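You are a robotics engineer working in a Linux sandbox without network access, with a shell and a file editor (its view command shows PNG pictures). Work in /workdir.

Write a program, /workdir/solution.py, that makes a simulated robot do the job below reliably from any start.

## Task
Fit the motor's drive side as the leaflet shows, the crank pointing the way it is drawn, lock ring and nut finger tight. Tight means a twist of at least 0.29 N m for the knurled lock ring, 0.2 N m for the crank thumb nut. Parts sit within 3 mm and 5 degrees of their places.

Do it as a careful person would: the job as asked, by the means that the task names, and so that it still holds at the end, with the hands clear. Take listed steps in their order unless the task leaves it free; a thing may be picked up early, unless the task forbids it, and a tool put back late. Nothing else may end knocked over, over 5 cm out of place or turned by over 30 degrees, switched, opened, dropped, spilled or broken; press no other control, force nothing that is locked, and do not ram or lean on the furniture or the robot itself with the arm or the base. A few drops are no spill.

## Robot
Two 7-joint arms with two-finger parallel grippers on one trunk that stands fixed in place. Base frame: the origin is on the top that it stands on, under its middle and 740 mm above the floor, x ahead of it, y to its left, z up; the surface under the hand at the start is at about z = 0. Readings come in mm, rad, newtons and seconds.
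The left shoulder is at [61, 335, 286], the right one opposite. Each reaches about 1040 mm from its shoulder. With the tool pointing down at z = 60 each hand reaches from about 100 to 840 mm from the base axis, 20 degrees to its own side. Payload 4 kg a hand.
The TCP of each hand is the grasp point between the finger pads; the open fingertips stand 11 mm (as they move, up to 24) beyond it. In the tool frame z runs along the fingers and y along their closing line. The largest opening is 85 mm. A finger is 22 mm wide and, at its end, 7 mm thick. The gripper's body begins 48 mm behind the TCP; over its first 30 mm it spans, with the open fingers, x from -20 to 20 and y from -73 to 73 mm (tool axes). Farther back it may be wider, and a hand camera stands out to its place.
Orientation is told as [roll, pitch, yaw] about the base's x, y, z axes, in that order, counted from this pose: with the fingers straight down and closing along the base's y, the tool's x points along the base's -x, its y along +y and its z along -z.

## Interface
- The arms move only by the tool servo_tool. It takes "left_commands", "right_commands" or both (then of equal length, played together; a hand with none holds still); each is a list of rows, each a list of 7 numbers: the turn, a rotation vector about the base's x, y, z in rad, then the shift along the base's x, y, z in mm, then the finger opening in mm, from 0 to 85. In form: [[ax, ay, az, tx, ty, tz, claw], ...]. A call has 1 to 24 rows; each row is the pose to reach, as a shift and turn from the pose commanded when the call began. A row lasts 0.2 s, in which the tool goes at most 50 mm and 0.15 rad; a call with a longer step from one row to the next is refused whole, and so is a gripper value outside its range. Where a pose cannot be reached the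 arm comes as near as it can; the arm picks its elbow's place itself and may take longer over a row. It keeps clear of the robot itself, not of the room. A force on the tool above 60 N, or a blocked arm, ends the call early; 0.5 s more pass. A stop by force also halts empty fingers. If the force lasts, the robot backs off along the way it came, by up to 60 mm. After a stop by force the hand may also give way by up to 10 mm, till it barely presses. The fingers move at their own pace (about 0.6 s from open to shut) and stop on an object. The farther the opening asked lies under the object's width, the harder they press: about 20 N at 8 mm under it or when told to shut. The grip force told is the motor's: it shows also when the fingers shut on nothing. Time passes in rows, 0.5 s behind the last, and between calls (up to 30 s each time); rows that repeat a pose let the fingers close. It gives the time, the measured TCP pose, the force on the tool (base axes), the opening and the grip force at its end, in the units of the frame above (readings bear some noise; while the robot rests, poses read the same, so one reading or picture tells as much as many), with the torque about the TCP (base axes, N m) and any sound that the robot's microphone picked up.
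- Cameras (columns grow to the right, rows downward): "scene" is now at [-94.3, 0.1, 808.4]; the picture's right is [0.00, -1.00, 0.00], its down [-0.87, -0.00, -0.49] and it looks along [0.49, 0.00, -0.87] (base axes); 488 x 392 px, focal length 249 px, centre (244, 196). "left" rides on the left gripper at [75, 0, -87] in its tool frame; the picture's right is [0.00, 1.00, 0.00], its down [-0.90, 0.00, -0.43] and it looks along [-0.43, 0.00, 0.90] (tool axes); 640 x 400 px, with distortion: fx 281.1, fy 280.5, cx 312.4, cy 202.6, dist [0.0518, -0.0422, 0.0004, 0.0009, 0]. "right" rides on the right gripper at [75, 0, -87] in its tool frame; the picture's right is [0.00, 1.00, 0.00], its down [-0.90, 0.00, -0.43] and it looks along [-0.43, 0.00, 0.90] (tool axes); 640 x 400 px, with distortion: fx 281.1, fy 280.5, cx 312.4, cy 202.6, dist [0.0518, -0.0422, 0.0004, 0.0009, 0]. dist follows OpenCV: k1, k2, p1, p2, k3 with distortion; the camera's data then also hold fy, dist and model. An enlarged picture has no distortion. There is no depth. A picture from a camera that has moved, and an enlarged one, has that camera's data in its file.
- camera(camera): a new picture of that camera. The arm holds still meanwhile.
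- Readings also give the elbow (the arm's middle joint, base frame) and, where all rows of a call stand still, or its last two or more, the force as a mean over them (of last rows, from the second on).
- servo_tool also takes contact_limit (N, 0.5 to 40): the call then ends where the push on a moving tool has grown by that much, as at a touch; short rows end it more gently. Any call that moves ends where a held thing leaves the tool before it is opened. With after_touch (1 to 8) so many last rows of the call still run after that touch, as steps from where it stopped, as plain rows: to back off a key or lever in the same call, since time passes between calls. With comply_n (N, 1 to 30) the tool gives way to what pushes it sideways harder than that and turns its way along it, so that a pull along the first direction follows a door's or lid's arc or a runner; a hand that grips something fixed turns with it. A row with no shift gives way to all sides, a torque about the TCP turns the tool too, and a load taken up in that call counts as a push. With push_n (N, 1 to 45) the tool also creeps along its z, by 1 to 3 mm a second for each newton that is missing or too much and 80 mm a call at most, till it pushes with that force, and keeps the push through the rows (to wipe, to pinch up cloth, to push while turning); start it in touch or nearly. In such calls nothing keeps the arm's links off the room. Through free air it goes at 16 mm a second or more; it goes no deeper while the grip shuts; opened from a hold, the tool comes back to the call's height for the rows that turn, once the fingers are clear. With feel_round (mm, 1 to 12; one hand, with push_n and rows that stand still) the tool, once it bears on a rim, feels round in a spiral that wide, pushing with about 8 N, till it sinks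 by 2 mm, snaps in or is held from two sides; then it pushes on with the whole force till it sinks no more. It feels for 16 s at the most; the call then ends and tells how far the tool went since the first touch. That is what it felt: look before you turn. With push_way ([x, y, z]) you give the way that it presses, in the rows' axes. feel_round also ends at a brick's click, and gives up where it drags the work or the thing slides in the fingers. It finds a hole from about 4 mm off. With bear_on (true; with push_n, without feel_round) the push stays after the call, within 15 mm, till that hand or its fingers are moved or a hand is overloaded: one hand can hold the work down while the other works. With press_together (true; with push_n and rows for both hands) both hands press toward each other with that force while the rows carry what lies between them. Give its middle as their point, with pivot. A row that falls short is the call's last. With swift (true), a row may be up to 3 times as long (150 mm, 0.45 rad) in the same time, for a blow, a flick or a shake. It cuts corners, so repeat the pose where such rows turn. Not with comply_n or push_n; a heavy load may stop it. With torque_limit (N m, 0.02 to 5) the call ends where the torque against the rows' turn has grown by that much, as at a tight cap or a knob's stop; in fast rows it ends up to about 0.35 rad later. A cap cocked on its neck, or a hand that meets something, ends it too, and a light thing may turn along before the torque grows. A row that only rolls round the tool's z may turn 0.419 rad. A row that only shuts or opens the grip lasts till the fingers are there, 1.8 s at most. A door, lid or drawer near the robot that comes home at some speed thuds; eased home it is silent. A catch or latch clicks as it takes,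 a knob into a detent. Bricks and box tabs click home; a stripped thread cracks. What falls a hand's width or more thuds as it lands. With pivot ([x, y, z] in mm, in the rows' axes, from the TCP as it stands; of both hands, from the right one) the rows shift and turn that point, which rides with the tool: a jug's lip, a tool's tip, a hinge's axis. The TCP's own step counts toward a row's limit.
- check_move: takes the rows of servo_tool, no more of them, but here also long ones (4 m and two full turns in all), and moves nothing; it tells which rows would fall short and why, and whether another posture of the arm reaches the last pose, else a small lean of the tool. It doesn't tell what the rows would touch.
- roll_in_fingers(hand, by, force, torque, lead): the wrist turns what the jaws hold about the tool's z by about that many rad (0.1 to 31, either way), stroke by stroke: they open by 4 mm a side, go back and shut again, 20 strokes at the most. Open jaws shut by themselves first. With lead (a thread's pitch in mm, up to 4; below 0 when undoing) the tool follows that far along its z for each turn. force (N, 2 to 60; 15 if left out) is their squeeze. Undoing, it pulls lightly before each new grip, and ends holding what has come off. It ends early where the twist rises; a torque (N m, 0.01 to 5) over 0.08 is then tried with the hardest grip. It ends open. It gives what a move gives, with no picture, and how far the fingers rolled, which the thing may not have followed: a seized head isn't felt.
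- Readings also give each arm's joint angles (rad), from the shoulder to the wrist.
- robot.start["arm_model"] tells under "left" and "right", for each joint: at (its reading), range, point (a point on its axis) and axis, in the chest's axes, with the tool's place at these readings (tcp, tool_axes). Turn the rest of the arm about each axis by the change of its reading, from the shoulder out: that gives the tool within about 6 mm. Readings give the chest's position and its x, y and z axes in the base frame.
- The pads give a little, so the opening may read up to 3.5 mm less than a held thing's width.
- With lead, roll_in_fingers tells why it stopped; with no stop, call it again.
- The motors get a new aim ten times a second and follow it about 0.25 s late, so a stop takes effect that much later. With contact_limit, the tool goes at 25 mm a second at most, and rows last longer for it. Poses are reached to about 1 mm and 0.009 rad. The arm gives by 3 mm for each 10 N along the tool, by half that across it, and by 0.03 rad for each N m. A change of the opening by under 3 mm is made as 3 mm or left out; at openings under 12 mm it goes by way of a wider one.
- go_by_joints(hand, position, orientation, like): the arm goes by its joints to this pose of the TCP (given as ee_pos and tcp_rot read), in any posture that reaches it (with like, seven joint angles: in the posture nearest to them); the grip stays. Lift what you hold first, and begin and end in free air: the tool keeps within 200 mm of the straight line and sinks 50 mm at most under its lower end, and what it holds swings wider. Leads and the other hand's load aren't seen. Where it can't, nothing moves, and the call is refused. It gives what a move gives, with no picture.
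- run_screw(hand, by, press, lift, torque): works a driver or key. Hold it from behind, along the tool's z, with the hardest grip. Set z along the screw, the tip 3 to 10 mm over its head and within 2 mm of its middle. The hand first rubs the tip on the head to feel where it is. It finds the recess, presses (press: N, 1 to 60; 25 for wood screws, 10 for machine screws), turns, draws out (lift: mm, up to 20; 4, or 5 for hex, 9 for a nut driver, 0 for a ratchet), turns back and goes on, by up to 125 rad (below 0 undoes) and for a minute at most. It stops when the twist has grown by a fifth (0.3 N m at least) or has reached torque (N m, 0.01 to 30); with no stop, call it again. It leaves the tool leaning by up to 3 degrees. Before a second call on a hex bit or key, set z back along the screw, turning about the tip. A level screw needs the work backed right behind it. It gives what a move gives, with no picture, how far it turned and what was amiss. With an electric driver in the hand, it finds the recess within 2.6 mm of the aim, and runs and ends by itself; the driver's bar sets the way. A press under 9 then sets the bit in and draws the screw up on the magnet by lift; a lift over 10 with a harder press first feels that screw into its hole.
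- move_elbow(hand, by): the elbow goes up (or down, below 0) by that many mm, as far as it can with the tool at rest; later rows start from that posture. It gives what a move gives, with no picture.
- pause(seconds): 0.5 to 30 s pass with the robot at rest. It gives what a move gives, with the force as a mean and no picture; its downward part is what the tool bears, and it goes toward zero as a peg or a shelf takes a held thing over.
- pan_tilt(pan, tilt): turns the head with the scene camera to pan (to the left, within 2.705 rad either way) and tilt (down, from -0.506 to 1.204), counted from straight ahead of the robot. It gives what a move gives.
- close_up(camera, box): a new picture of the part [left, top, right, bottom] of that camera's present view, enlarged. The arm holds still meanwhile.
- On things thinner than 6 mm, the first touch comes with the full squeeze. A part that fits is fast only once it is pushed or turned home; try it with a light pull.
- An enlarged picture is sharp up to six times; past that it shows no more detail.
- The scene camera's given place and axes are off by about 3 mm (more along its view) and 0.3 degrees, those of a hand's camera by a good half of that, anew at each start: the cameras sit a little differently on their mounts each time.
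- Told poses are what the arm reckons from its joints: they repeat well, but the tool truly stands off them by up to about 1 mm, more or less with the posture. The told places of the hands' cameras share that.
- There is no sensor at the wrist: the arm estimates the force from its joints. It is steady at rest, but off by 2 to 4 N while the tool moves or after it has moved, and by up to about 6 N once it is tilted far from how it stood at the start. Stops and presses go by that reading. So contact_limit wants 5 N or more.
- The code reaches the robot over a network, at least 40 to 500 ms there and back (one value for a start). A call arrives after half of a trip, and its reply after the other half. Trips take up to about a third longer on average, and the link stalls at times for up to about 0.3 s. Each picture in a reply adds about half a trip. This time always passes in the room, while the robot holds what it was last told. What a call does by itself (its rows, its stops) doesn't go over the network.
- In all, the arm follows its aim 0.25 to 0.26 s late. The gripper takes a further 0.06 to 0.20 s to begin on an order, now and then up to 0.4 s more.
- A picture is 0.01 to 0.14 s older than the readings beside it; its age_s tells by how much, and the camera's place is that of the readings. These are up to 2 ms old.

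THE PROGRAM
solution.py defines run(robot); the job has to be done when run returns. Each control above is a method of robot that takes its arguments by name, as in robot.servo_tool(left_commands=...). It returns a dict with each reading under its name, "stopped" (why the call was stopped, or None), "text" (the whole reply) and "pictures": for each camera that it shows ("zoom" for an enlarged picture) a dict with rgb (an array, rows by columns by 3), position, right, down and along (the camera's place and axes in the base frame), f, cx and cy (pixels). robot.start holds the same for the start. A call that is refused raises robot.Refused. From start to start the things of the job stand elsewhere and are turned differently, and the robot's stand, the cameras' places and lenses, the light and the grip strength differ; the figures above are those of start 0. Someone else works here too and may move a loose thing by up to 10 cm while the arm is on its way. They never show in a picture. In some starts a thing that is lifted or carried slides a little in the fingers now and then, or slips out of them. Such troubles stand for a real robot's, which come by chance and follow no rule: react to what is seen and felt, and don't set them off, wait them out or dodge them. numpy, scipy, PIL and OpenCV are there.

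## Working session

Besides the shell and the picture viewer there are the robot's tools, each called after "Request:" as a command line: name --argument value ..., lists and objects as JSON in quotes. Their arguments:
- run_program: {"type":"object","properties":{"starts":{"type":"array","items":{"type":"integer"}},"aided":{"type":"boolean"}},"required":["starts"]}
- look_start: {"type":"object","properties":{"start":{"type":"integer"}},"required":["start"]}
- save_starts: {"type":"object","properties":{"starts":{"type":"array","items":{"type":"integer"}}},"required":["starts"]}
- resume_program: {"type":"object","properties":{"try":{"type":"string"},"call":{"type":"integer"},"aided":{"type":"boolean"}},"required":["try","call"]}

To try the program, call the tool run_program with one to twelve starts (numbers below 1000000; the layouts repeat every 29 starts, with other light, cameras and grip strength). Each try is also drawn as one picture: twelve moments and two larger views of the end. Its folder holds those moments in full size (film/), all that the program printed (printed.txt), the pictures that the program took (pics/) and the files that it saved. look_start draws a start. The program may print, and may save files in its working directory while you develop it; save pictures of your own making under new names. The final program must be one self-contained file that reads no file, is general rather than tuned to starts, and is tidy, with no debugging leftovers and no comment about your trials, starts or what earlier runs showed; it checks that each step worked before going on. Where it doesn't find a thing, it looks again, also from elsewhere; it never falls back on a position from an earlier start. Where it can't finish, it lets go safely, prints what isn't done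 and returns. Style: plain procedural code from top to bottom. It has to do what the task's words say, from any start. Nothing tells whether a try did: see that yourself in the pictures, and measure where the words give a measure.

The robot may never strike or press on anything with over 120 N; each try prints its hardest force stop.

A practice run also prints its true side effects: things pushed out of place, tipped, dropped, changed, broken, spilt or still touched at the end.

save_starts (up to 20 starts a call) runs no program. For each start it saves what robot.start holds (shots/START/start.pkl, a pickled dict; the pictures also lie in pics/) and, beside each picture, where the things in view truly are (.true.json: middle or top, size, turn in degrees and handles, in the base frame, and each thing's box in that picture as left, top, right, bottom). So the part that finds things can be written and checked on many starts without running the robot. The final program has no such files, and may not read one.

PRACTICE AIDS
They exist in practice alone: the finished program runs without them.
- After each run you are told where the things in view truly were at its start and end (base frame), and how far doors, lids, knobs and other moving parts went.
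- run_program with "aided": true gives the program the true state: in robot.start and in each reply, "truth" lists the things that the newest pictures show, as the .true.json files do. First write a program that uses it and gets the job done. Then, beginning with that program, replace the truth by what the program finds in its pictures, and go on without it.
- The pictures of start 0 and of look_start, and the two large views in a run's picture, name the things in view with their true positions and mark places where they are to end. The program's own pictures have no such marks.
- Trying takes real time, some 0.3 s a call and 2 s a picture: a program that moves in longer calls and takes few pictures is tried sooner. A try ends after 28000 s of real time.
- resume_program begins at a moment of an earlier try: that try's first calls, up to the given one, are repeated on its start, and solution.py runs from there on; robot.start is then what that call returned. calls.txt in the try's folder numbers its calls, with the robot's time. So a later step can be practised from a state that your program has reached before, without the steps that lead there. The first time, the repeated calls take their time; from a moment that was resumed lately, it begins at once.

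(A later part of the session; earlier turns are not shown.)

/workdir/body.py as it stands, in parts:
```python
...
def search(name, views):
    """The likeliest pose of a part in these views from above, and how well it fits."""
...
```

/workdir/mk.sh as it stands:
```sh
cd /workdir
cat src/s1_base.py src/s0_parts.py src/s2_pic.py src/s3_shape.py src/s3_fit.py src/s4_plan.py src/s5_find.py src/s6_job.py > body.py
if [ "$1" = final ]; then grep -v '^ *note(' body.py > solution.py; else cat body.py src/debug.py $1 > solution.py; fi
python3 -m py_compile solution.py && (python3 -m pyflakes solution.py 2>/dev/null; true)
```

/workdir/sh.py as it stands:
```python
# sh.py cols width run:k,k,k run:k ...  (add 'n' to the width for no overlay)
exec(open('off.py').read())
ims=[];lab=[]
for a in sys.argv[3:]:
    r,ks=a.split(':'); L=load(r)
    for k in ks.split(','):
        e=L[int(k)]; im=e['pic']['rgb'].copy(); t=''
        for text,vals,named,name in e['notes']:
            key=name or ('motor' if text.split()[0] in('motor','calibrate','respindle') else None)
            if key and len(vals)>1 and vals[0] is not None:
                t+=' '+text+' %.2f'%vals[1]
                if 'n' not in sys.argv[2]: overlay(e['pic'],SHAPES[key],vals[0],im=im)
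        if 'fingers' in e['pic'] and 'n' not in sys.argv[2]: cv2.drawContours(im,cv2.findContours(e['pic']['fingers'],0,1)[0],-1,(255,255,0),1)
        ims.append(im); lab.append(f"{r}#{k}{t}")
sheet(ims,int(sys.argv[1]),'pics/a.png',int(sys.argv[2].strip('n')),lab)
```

```bash
cd /workdir; cat runs/043_start17/printed.txt | cut -c1-200; python3 sh.py 2 700 043_start17:12,13,14; ls runs/043_start17/film
```

```text
Trying again, as the left arm was stopped: stopped in row 12 (left hand): the held thing left the tool; the commanded pose is now the measured one
Trying again, as no way leads there
Trying again, as no way leads there
Trying again, as no way leads there
Trying again, as no way leads there
Trying again, as no way leads there
Trying again, as no way leads there
Trying again, as no way leads there
Trying again, as no way leads there
Stopped, as the seal is not in its seat. Not done: seal, spacer, chainring, guard, lock ring, bush, crank, nut.
END fitted 0 t 104 real 201 cpu 35
00_0s.png
01_7s.png
02_18s.png
03_24s.png
04_39s.png
05_52s.png
06_64s.png
07_72s.png
08_85s.png
09_91s.png
10_104s.png
11_105s.png
```

View /workdir/runs/043_start17/film.png

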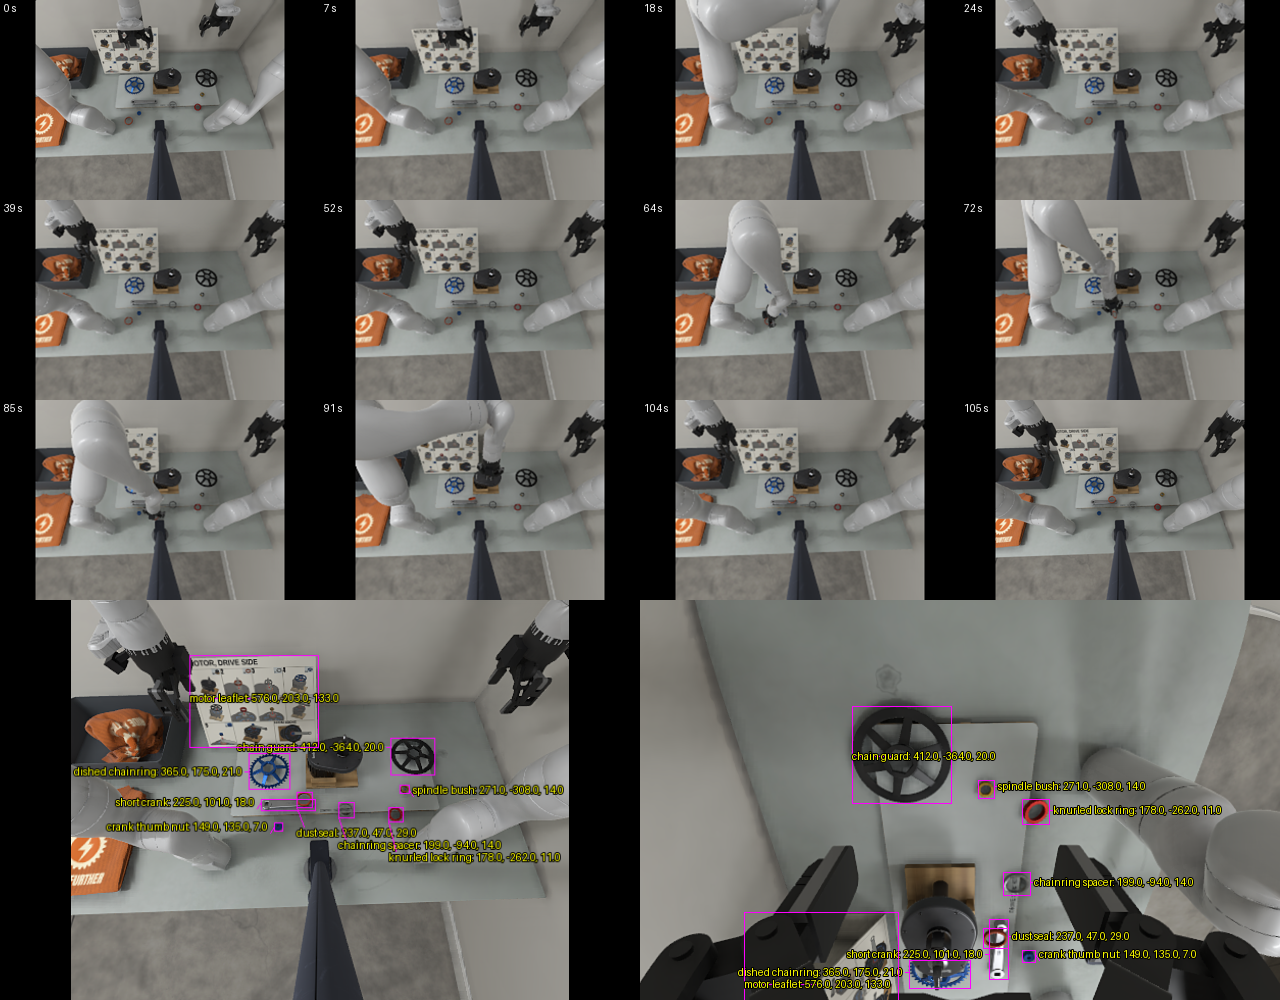

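```bash
cd /workdir; grep -v -E "survey" runs/043_start13/notes.txt | tail -42 | cut -c1-230 | uniq | head -30; echo; cat runs/043_start3/calls.txt | tail -32 | tr '\n' ';'; grep check runs/043_start3/notes.txt | cut -c1-200 | head
```

```text
356 #54 hold lock ring [234.2 -221.6 56.9] tilt(-0.1 -17.6) yaw -0.1 0.78 kept=0.78 moved=[-0.1 -1.1 0.6] tilt(-0.0 0.1) yaw -0.0 pitch=36.18  | true [232.0, -222.0, 63.0] t18 y-91.0 err [ 0.5  0.4 -0.9]
362 #54 set down [339.3 -217.0 69.1] tilt(36.2 0.2) yaw 90.4 choices=695 
364 #54 feel_to short=2.89 stopped=stopped in row 5 (right hand): the force on the tool changed by as muc force=[0.2, -2.3, 0.6] 
366 #54 elbow raised elbow=[324.9, -431.0, 595.9] aside=-34.24 
370 #54 hover right [339.8 -209.6 151.9] tilt(0.0 -0.0) yaw 105.0 best=3.07 lean=0.00 elbow=38.30 
370 #55 sight lock ring [339.2 -210.9 10.0] tilt(0.7 0.3) yaw 0.0 0.58 colour=True  | true [339.0, -210.0, 15.0] t0 y178.0 err [ 0.3 -1.   0.5]
371 #55 hover right [339.2 -210.6 151.9] tilt(0.0 0.0) yaw 105.0 best=1.72 lean=0.00 elbow=39.12 
372 #56 sight lock ring [339.5 -210.0 9.5] tilt(0.2 0.0) yaw -0.0 0.63 colour=True  | true [339.0, -210.0, 15.0] t0 y178.0 err [ 0.5 -0.   0. ]
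375 #56 feel_to short=0.89 stopped= force=[0.6, -1.2, 0.6] 
376 #56 shut opening=46.40 force=27.50 
378 #57 hold lock ring [340.9 -210.1 60.0] tilt(0.1 -0.3) yaw 0.4 0.65 kept=0.65 moved=[0.5 -1.1 -0.5] tilt(0.1 0.1) yaw -0.0 pitch=0.23  | true [340.0, -210.0, 65.0] t1 y179.0 err [ 0.9 -0.2  0.5]
381 #58 hold lock ring [404.5 -35.3 228.5] tilt(-0.3 -0.0) yaw 15.2 0.60 kept=0.60 moved=[0.1 0.2 -0.7] tilt(-0.1 0.2) yaw 0.0 pitch=0.28  | true [404.0, -34.0, 233.0] t0 y-167.0 err [ 0.5 -1.3  1. ]
386 #58 feel_to short=5.77 stopped=stopped in row 8 (right hand): the force on the tool changed by as muc force=[0.6, -0.8, 1.1] 
386 #59 hold lock ring [405.9 -35.8 169.9] tilt(-0.5 0.3) yaw 15.5 0.57 kept=0.57 moved=[0.0 -0.1 0.4] tilt(-0.4 0.2) yaw 0.0 pitch=0.58  | true [405.0, -35.0, 175.0] t0 y-166.0 err [ 1.  -0.8  0.4]
386 #59 lowered [405.9 -35.8 169.9] tilt(-0.5 0.3) yaw 15.5 end=164.50 
450 #59 roll [405.0 -35.6 190.5] tilt(-0.4 0.0) yaw 10.5 ask=0.49 rolled=14.49 stopped=None 
451 #59 feel_to short=0.94 stopped= force=[1.0, -1.7, 0.1] 
523 #59 roll [404.8 -35.2 190.0] tilt(0.5 -0.9) yaw 95.0 ask=0.49 rolled=11.96 stopped=None 
524 #59 feel_to short=0.81 stopped= force=[0.6, 0.2, -1.7] 
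570 #59 roll [406.0 -35.3 189.1] tilt(-0.3 0.4) yaw 166.9 ask=0.49 rolled=1.80 stopped=the twist at the wrist rose to the torque asked for 
570 #59 feel_to short=0.59 stopped= force=[1.5, 0.1, -0.9] 
599 #59 roll [405.2 -35.2 188.5] tilt(0.1 0.0) yaw 167.8 ask=0.49 rolled=3.00 stopped=the twist at the wrist rose to the torque asked for 
603 #60 on spindle lock ring [406.2 -35.2 166.0] tilt(0.2 -0.4) yaw -89.6 0.67 home=0.53  | true [405.0, -35.0, 171.0] t0 y179.0 err [ 1.1 -0.2  0.5]
608 #60 hover right [291.6 -354.5 145.4] tilt(6.2 23.2) yaw 165.0 best=81.90 lean=24.00 elbow=69.74 
608 #61 sight bush [237.3 -338.4 7.5] tilt(0.1 -33.8) yaw -0.0 0.72 colour=True  | true [236.0, -338.0, 12.0] t34 y-88.0 err [-1.2 -0.4 -0.8]
610 #61 hover right [282.7 -338.6 141.6] tilt(0.1 24.2) yaw -180.0 best=96.46 lean=24.16 elbow=59.22 
611 #62 sight bush [238.2 -337.8 7.7] tilt(0.1 -33.8) yaw -0.0 0.71 colour=True  | true [236.0, -338.0, 12.0] t34 y-88.0 err [-0.3  0.2 -0.5]
614 #62 feel_to short=0.37 stopped= force=[0.4, -2.0, 0.1] 
615 #62 shut opening=28.10 force=27.70 
616 #63 hold bush [225.8 -334.9 59.7] tilt(0.1 -32.7) yaw -0.0 0.76 kept=0.69 moved=[-12.3 -2.2 3.2] tilt(-0.0 -1.0) yaw 0.1 pitch=56.61  | true [236.0, -337.0, 62.0] t34 y-88.0 err [-12.6   2.1   1.5]

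11 14.3 s close_up;12 14.6 s check_move;13 19.2 s servo_tool;14 21.3 s servo_tool;15 21.4 s close_up;16 21.7 s check_move;17 25.1 s servo_tool;18 25.2 s check_move;19 26.8 s servo_tool;20 28.9 s servo_tool;21 30.4 s servo_tool;22 32.0 s servo_tool;23 33.6 s servo_tool;24 33.7 s close_up;25 34.0 s check_move;26 36.4 s servo_tool;27 39.0 s servo_tool;28 41.4 s servo_tool;29 41.5 s close_up;30 41.9 s check_move;31 44.6 s servo_tool;32 46.3 s servo_tool;33 47.3 s servo_tool;34 47.4 s check_move;35 48.4 s move_elbow;36 49.2 s servo_tool;37 49.4 s check_move;38 50.3 s move_elbow;39 51.2 s servo_tool;40 51.3 s check_move;41 52.2 s move_elbow;42 53.1 s servo_tool;
```

View /workdir/runs/043_start3/film.png

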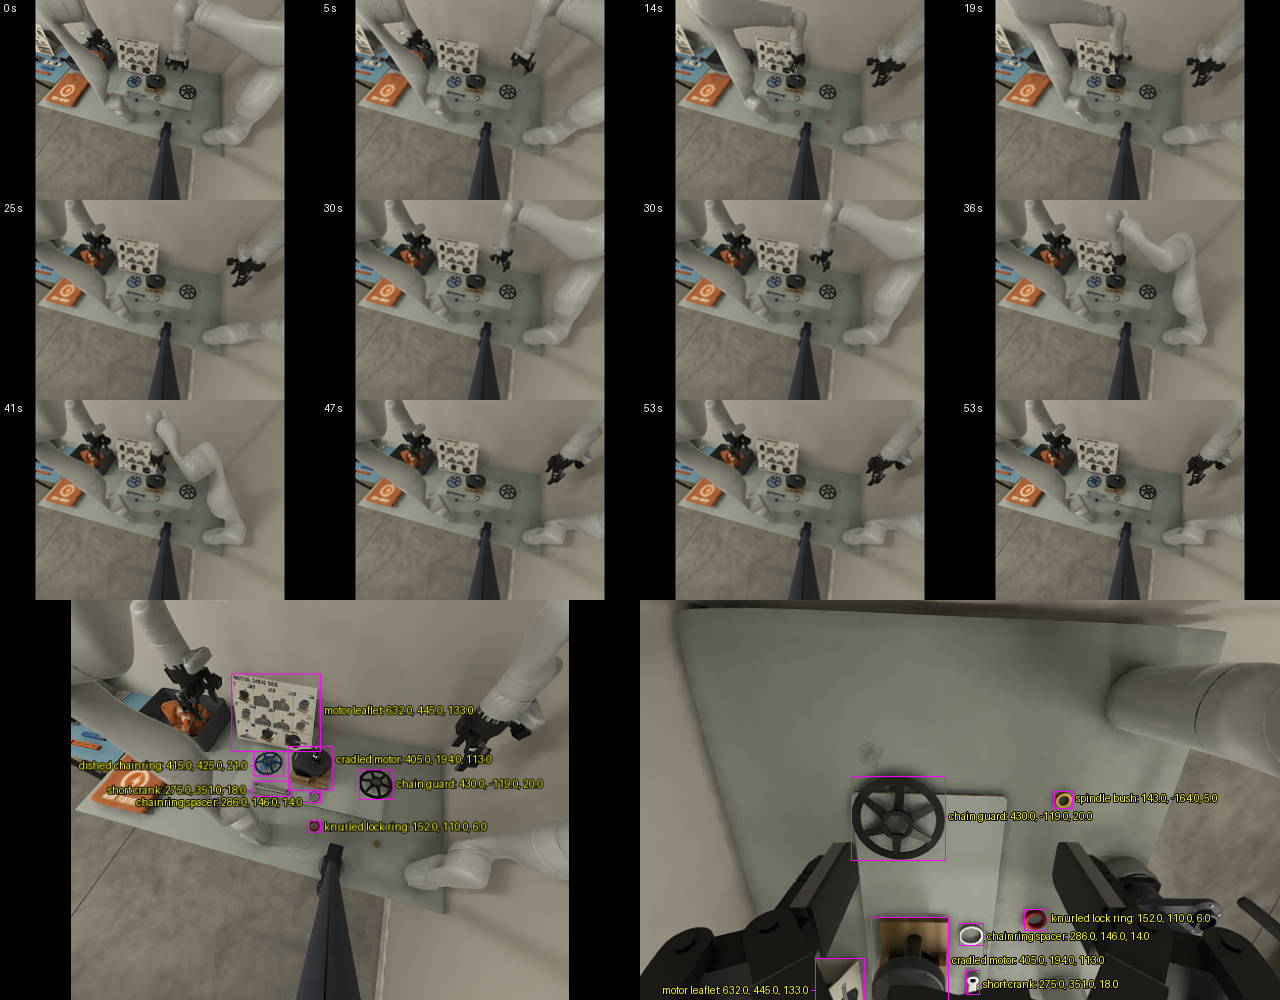

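```bash
cd /workdir; cat > sl.py <<'EOF'
import glob,re
for f in sorted(glob.glob('runs/*/notes.txt')):
    L=open(f).read().splitlines()
    name=None; t0=None; last=''
    for i,l in enumerate(L):
        m=re.search(r'^(\d+) #\d+ (sight|hold) (seal|spacer|chainring|guard|lock ring|bush|crank|nut)',l)
        if m: name=m.group(3); last=re.search(r'true (\[.*?\])',l).group(1) if 'true' in l else ''
        if ' shut ' in l: t0=int(l.split()[0])
        if 'left the tool' in l and not (i and 'left the tool' in L[i-1]):
            nxt=[x for x in L[i+1:i+40] if re.search(r'(survey|spindle|sight) '+str(name),x) and 'true' in x][:1]
            print(f.split('/')[1],name,'dt',int(l.split()[0])-(t0 or 0),re.search(r'row \d+',l).group(0),'feel' if 'feel_to' in l else '',last,'->',re.search(r'true (.*) err',nxt[0]).group(1) if nxt else None)
EOF
python3 sl.py
```

```text
022_start36 guard dt 4 row 3  [429.0, -313.0, 70.0] -> NoneTraceback (most recent call last):
  File "/workdir/sl.py", line 11, in <module>
    print(f.split('/')[1],name,'dt',int(l.split()[0])-(t0 or 0),re.search(r'row \d+',l).group(0),'feel' if 'feel_to' in l else '',last,'->',re.search(r'true (.*) err',nxt[0]).group(1) if nxt else None)
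                                    ~~~^^^^^^^^^^^^^^
ValueError: invalid literal for int() with base 10: '<run_path>.Trouble:'
```

```bash
cd /workdir; sed -i "s/if 'left the tool' in l and/if l[:1].isdigit() and 'left the tool' in l and/" sl.py; python3 sl.py
```

```text
022_start36 guard dt 4 row 3  [429.0, -313.0, 70.0] -> None
026_start13 seal dt 6 row 20  [341.0, 419.0, 5.0] -> [412.0, 133.0, 14.0] t0 y123.0
026_start13 seal dt 3 row 7  [189.0, 60.0, 5.0] -> [188.0, 68.0, 5.0] t180 y121.0
026_start36 seal dt 6 row 15  [340.0, 420.0, 5.0] -> [436.0, 286.0, 22.0] t17 y98.0
027_start36 guard dt 5 row 7  [429.0, -314.0, 70.0] -> [428.0, -315.0, 20.0] t0 y67.0
027_start36 lock ring dt 2 row 4  [202.0, -227.0, 6.0] -> [201.0, -227.0, 6.0] t0 y160.0
029_start0 seal dt 5 row 9  [158.0, 91.0, 5.0] -> [209.0, 81.0, 5.0] t0 y-22.0
029_start16 seal dt 10 row 3 feel [341.0, 300.0, 5.0] -> [406.0, -137.0, 160.0] t21 y34.0
029_start34 seal dt 4 row 10  [340.0, 422.0, 5.0] -> [373.0, 393.0, 5.0] t0 y180.0
029_start34 seal dt 10 row 3 feel [373.0, 393.0, 5.0] -> [401.0, -31.0, 169.0] t38 y133.0
031_start16 None dt 93 row 4 feel  -> None
032_start34 None dt 113 row 5 feel  -> None
043_start11 bush dt 7 row 14  [216.0, -349.0, 63.0] -> [351.0, -388.0, 14.0] t0 y42.0
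043_start13 seal dt 4 row 4  [229.0, 338.0, 10.0] -> [252.0, 348.0, 11.0] t15 y105.0
043_start13 seal dt 13 row 2 feel [343.0, 419.0, 5.0] -> [410.0, -36.0, 184.0] t49 y-148.0
043_start13 chainring dt 1 row 4  [431.0, 303.0, 21.0] -> [432.0, 304.0, 21.0] t0 y91.0
043_start13 guard dt 4 row 3  [433.0, -257.0, 70.0] -> [434.0, -257.0, 20.0] t0 y-89.0
043_start15 chainring dt 2 row 4  [415.0, 325.0, 21.0] -> [416.0, 327.0, 21.0] t0 y-78.0
043_start17 seal dt 5 row 12  [127.0, 30.0, 5.0] -> [237.0, 47.0, 29.0] t1 y78.0
043_start18 seal dt 17 row 3 feel [405.0, -86.0, 215.0] -> [410.0, -87.0, 169.0] t38 y29.0
043_start18 crank dt 2 row 4  [235.0, 38.0, 17.0] -> [225.0, 39.0, 16.0] t9 y71.0
043_start2 seal dt 9 row 2 feel [279.0, 151.0, 14.0] -> [409.0, -39.0, 169.0] t36 y-18.0
043_start6 seal dt 6 row 15  [235.0, 358.0, 10.0] -> [388.0, 431.0, 5.0] t180 y-8.0
043_start8 seal dt 14 row 2 feel [340.0, 420.0, 5.0] -> [405.0, -35.0, 132.0] t0 y-158.0
```

```bash
cd /workdir; rm -rf src_043; cp -r src src_043; cat off.py; cat rs.py; cat resume_tail.py; cat t5.py; cat sh.py
```

```text
import sys,time,pickle,json,os,glob
def note(*a,**k): pass
exec(open('body.py').read())
from dv import sets,sheet
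TRUE={'seal':'dust seal','spacer':'chainring spacer','chainring':'dished chainring','guard':'chain guard','lock ring':'knurled lock ring','bush':'spindle bush','crank':'short crank','nut':'crank thumb nut'}
def true_pose(o,name): return shift(*o['centre'])@turn(z=np.radians(o['yaw']))@shift(-74 if name=='crank' else 0,0,-PARTS[name]['height']/2)
def true_spindle(d): c=d['truth']['cradled motor']['centre']; return shift(c[0],c[1]-30,0)@turn(z=-np.pi/2)
def overlay(pic,model,pose,col=(0,255,0),im=None):
    im=pic['rgb'].copy() if im is None else im
    e=seen_edges(pic,model,pose)
    if len(e[0]):
        _,px,n=drawn(pic,e,pose); off,sure=nearest_edges(pic,px,n,np.hypot(.25*pixels_per_mm(pic,pose[:3,3]),.7))
        for p,s in zip(px,sure): cv2.circle(im,tuple(int(round(v*16)) for v in p),20,col if s>.4 else (255,0,255),-1,cv2.LINE_AA,4)
    return im
def load(run):
    run=run if '/' in run else sorted(glob.glob('runs/*'+run))[-1]
    L=pickle.load(open(run+'/log.pkl','rb'))
    for e in L: e['pic']['rgb']=cv2.imdecode(e['pic']['rgb'],-1)
    return L
def fp(v): return "[%.1f %.1f %.1f] tilt(%.1f %.1f) yaw %.1f" % (*v[:3, 3], *np.degrees(swing_to(v[:3, 2] * np.sign(v[2, 2]))[:2]), np.degrees(yaw_of(v if v[2, 2] > 0 else v @ DOWN)))
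# rs.py testfile run run ... : builds a solution for resume_program; testfile defines test(robot)
import sys,re,pickle,glob,subprocess,numpy as np
am=pickle.load(open('shots/0/start.pkl','rb'))['arm_model']
am={h:{'point':np.array(am[h]['point']).tolist()} for h in('left','right')}
S={}
for r in sys.argv[2:]:
    d=sorted(glob.glob('runs/*'+r))[-1]; v={}
    for m in re.finditer(r'spindle (left|right) \[(\S+) (\S+) \S+\] .* yaw (\S+) error=(\[.*\])',open(d+'/notes.txt').read()):
        v[m[1]]=(float(m[2]),float(m[3]),float(m[4]),eval(m[5]))
    ts=[float(l.split()[1]) for l in open(d+'/calls.txt')]
    S[r]=(v,ts)
open('resume_tail.py','w').write(f'''
_S={S!r}
def _run(robot):
    t=robot.start['t']
    v,_=min(_S.values(),key=lambda s:min(abs(x-t) for x in s[1])+min(np.hypot(*(np.array(robot.start[h+'_ee_pos'][:2])-s[0]['left'][:2])) for h in HANDS)/5) if not globals().get('WHICH') else _S[WHICH]
    now.update(robot.start,robot=robot,arm_model={am!r},fitted=[],places={{}},lenses={{}})
    for c in('scene','left','right'): now['lenses'][c]=call('camera',camera=c)['pictures'][c]
    now.update({{"claw":{{h:(0. if now[h+'_grasp_force']>8 else min(85.,now[h+'_opening'])) for h in HANDS}},"held":dict.fromkeys(HANDS),"failed grips":[],"false finds":{{}},
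      "start tools":{{h:tool(h) for h in HANDS}},"spindle by":{{h:shift(*v[h][:2])@turn(z=np.radians(v[h][2])) for h in HANDS}},
      "camera error":dict({{h:np.array(v[h][3]) for h in HANDS}},scene=np.zeros(3))}})
    now['spindle']=now['spindle by']['right']
    test(min(HANDS,key=lambda h:np.linalg.norm(tool(h)[:2,3]-now['spindle'][:2,3])))
'''+open(sys.argv[1]).read())
subprocess.run(['sh','mk.sh','resume_tail.py'])

_S={'029_start9': ({'left': (305.6, 64.0, -89.9, [1.96, -1.76, -3.99]), 'right': (305.7, 64.1, -89.7, [1.99, 0.43, -1.12])}, [0.1, 2.4, 6.3, 6.3, 9.7, 9.8, 14.3, 15.2, 15.2, 15.4, 20.0, 22.0, 22.1, 22.2, 25.4, 31.3, 31.4, 34.9, 35.0, 35.2, 39.7, 41.5, 41.6, 41.8, 45.1, 48.4, 48.5, 48.6, 57.5, 60.2, 60.3, 60.6, 61.6, 63.0, 63.0, 63.9, 65.7, 67.5, 69.0, 69.7, 74.3, 78.3, 80.7, 81.8, 82.8, 83.0, 85.4, 85.4, 85.7, 86.9, 88.3, 88.3, 89.2, 91.0, 92.7, 94.1, 94.1, 97.3, 98.8, 99.7, 100.7, 101.8, 101.9, 105.1, 105.1, 105.2, 113.7, 113.8, 114.0, 114.1, 114.2, 118.8, 120.7, 120.8, 120.9, 121.2, 123.0, 123.0, 124.8, 124.8, 125.0, 125.2, 127.2, 127.2, 131.8, 133.8, 133.8, 134.2, 134.4, 135.8, 135.9, 139.6, 142.4, 142.5, 142.7, 142.8, 143.7, 145.1, 145.2, 147.3, 147.4, 147.5, 147.6, 149.8, 149.8, 152.0, 152.1, 152.2, 152.4, 154.6, 154.7, 157.2, 157.3, 157.4, 157.5, 160.1, 160.1, 163.1, 163.2, 163.3, 163.5, 166.5, 166.6, 171.2, 173.1, 173.2, 173.3, 173.6, 175.1, 175.2, 178.6, 181.6, 181.6, 181.7]), '029_start16': ({'left': (404.1, -135.5, -90.0, [-2.36, -1.05, 1.23]), 'right': (407.1, -134.3, -90.1, [-0.42, 0.67, 1.55])}, [0.1, 2.5, 8.2, 8.3, 11.8, 11.9, 14.5, 14.7, 14.9, 19.7, 21.8, 21.9, 22.2, 26.3, 26.4, 29.7, 29.8, 30.1, 34.8, 37.0, 37.1, 37.4, 40.7, 40.8, 41.0, 49.9, 54.1, 54.3, 54.7, 55.8, 57.2, 57.4, 58.4, 60.2, 61.9, 63.3, 64.5, 68.1, 70.5, 71.7, 72.8, 73.1,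 75.1, 75.2, 75.8, 76.8, 78.3, 78.4, 79.4, 81.3, 82.5, 84.0, 84.1, 88.9, 90.4, 92.2, 93.5, 94.5, 95.6, 95.8, 99.8, 103.9, 104.1, 104.3, 112.6, 112.8, 113.1, 113.3, 113.8, 116.4, 116.6, 116.8, 117.1, 119.6, 119.7, 121.6, 121.8, 122.0, 122.5, 124.3, 124.4, 129.1, 131.1, 131.3, 131.5, 131.9, 133.3, 133.5, 138.1, 140.1, 140.3, 140.5, 140.8, 142.2, 146.8, 147.0, 149.8, 150.0, 150.2, 150.7, 153.3, 153.5, 155.5, 155.7, 155.9, 156.3, 158.3, 158.5, 161.9, 162.1, 162.3, 162.6, 166.1, 166.2, 168.8, 169.0, 169.2, 169.7, 172.4, 172.5, 177.2, 179.2, 179.4, 179.6, 180.2, 181.8, 182.0, 186.6, 188.7, 188.8, 189.1]), '029_start34': ({'left': (404.6, -35.2, -90.3, [-1.47, 0.5, 1.15]), 'right': (405.2, -35.6, -90.1, [0.7, 0.86, 0.67])}, [0.1, 2.3, 6.9, 7.0, 10.4, 10.4, 13.0, 13.0, 13.2, 17.8, 19.8, 19.8, 20.0, 23.4, 26.9, 27.0, 30.3, 30.4, 30.6, 35.1, 37.1, 37.2, 37.4, 40.7, 40.8, 40.9, 49.2, 51.7, 51.8, 52.1, 53.1, 54.7, 54.7, 55.6, 57.4, 58.5, 59.9, 60.9, 64.5, 66.7, 67.8, 68.8, 69.0, 70.4, 70.4, 70.8, 71.8, 73.1, 73.2, 74.1, 75.9, 77.2, 78.6, 78.7, 81.1, 81.9, 83.0, 83.1, 85.3, 85.3, 85.4, 93.6, 95.9, 96.0, 96.3, 97.3, 98.7, 98.7, 99.6, 101.4, 102.8, 104.2, 104.2, 109.6, 110.9, 112.9, 113.4, 115.2, 115.9, 116.0, 119.4, 119.4, 119.5, 127.3, 127.5, 127.6, 127.7, 127.8, 132.3, 134.3, 134.4, 134.5, 134.7, 136.5, 136.5, 138.3, 138.4, 138.5, 138.7, 140.5, 140.5, 145.1, 147.1, 147.1, 147.2, 147.4, 148.8, 148.8, 153.4, 155.4, 155.4, 155.5, 155.7, 158.2, 159.6, 159.6, 162.3, 162.4, 162.5, 162.8, 164.9, 165.0, 167.1, 167.1, 167.3, 167.4, 169.6, 169.7, 173.2, 173.3, 173.4, 173.7, 176.5, 176.5, 179.3, 179.4, 179.5, 179.6, 182.4, 182.4, 187.8, 189.7, 189.8, 189.9, 190.2, 191.8, 191.8, 196.4, 198.3, 198.4, 198.5])}
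def _run(robot):
    t=robot.start['t']
    v,_=min(_S.values(),key=lambda s:min(abs(x-t) for x in s[1])+min(np.hypot(*(np.array(robot.start[h+'_ee_pos'][:2])-s[0]['left'][:2])) for h in HANDS)/5) if not globals().get('WHICH') else _S[WHICH]
    now.update(robot.start,robot=robot,arm_model={'left': {'point': [[60.0, 330.0, -128.3], [61.1, 335.3, 0.0], [80.4, 337.9, 209.6], [94.9, 329.0, 419.4], [261.4, 203.8, 427.5], [347.8, 142.6, 431.6], [348.1, 142.3, 264.1]]}, 'right': {'point': [[60.0, -330.0, -128.3], [58.6, -335.2, 0.0], [119.7, -358.7, 200.1], [178.8, -371.1, 401.7], [340.9, -240.5, 390.1], [425.1, -176.5, 383.4], [424.8, -176.3, 216.0]]}},fitted=[],places={},lenses={})
    for c in('scene','left','right'): now['lenses'][c]=call('camera',camera=c)['pictures'][c]
    now.update({"claw":{h:(0. if now[h+'_grasp_force']>8 else min(85.,now[h+'_opening'])) for h in HANDS},"held":dict.fromkeys(HANDS),"failed grips":[],"false finds":{},
      "start tools":{h:tool(h) for h in HANDS},"spindle by":{h:shift(*v[h][:2])@turn(z=np.radians(v[h][2])) for h in HANDS},
      "camera error":dict({h:np.array(v[h][3]) for h in HANDS},scene=np.zeros(3))})
    now['spindle']=now['spindle by']['right']
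    test(min(HANDS,key=lambda h:np.linalg.norm(tool(h)[:2,3]-now['spindle'][:2,3])))
def test(hand):
    name='seal'
    get_clear(hand)
    for _ in range(3):
        hand,picture=look_on_spindle(name); pose=pose_on_spindle(hand,name,picture)
        if is_home(hand,name,pose): break
        try: put_on(hand,take_again(hand,name,pose))
        except Trouble as t: note('TROUBLE %s'%t); get_clear(hand)
def test(hand):
    name='seal'
    get_clear(hand)
    for _ in range(3):
        hand,picture=look_on_spindle(name); pose=pose_on_spindle(hand,name,picture)
        if is_home(hand,name,pose): break
        try: put_on(hand,take_again(hand,name,pose))
        except Trouble as t: note('TROUBLE %s'%t); get_clear(hand)
# sh.py cols width run:k,k,k run:k ...  (add 'n' to the width for no overlay)
exec(open('off.py').read())
ims=[];lab=[]
for a in sys.argv[3:]:
    r,ks=a.split(':'); L=load(r)
    for k in ks.split(','):
        e=L[int(k)]; im=e['pic']['rgb'].copy(); t=''
        for text,vals,named,name in e['notes']:
            key=name or ('motor' if text.split()[0] in('motor','calibrate','respindle') else None)
            if key and len(vals)>1 and vals[0] is not None:
                t+=' '+text+' %.2f'%vals[1]
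                if 'n' not in sys.argv[2]: overlay(e['pic'],SHAPES[key],vals[0],im=im)
        if 'fingers' in e['pic'] and 'n' not in sys.argv[2]: cv2.drawContours(im,cv2.findContours(e['pic']['fingers'],0,1)[0],-1,(255,255,0),1)
        ims.append(im); lab.append(f"{r}#{k}{t}")
sheet(ims,int(sys.argv[1]),'pics/a.png',int(sys.argv[2].strip('n')),lab)
```

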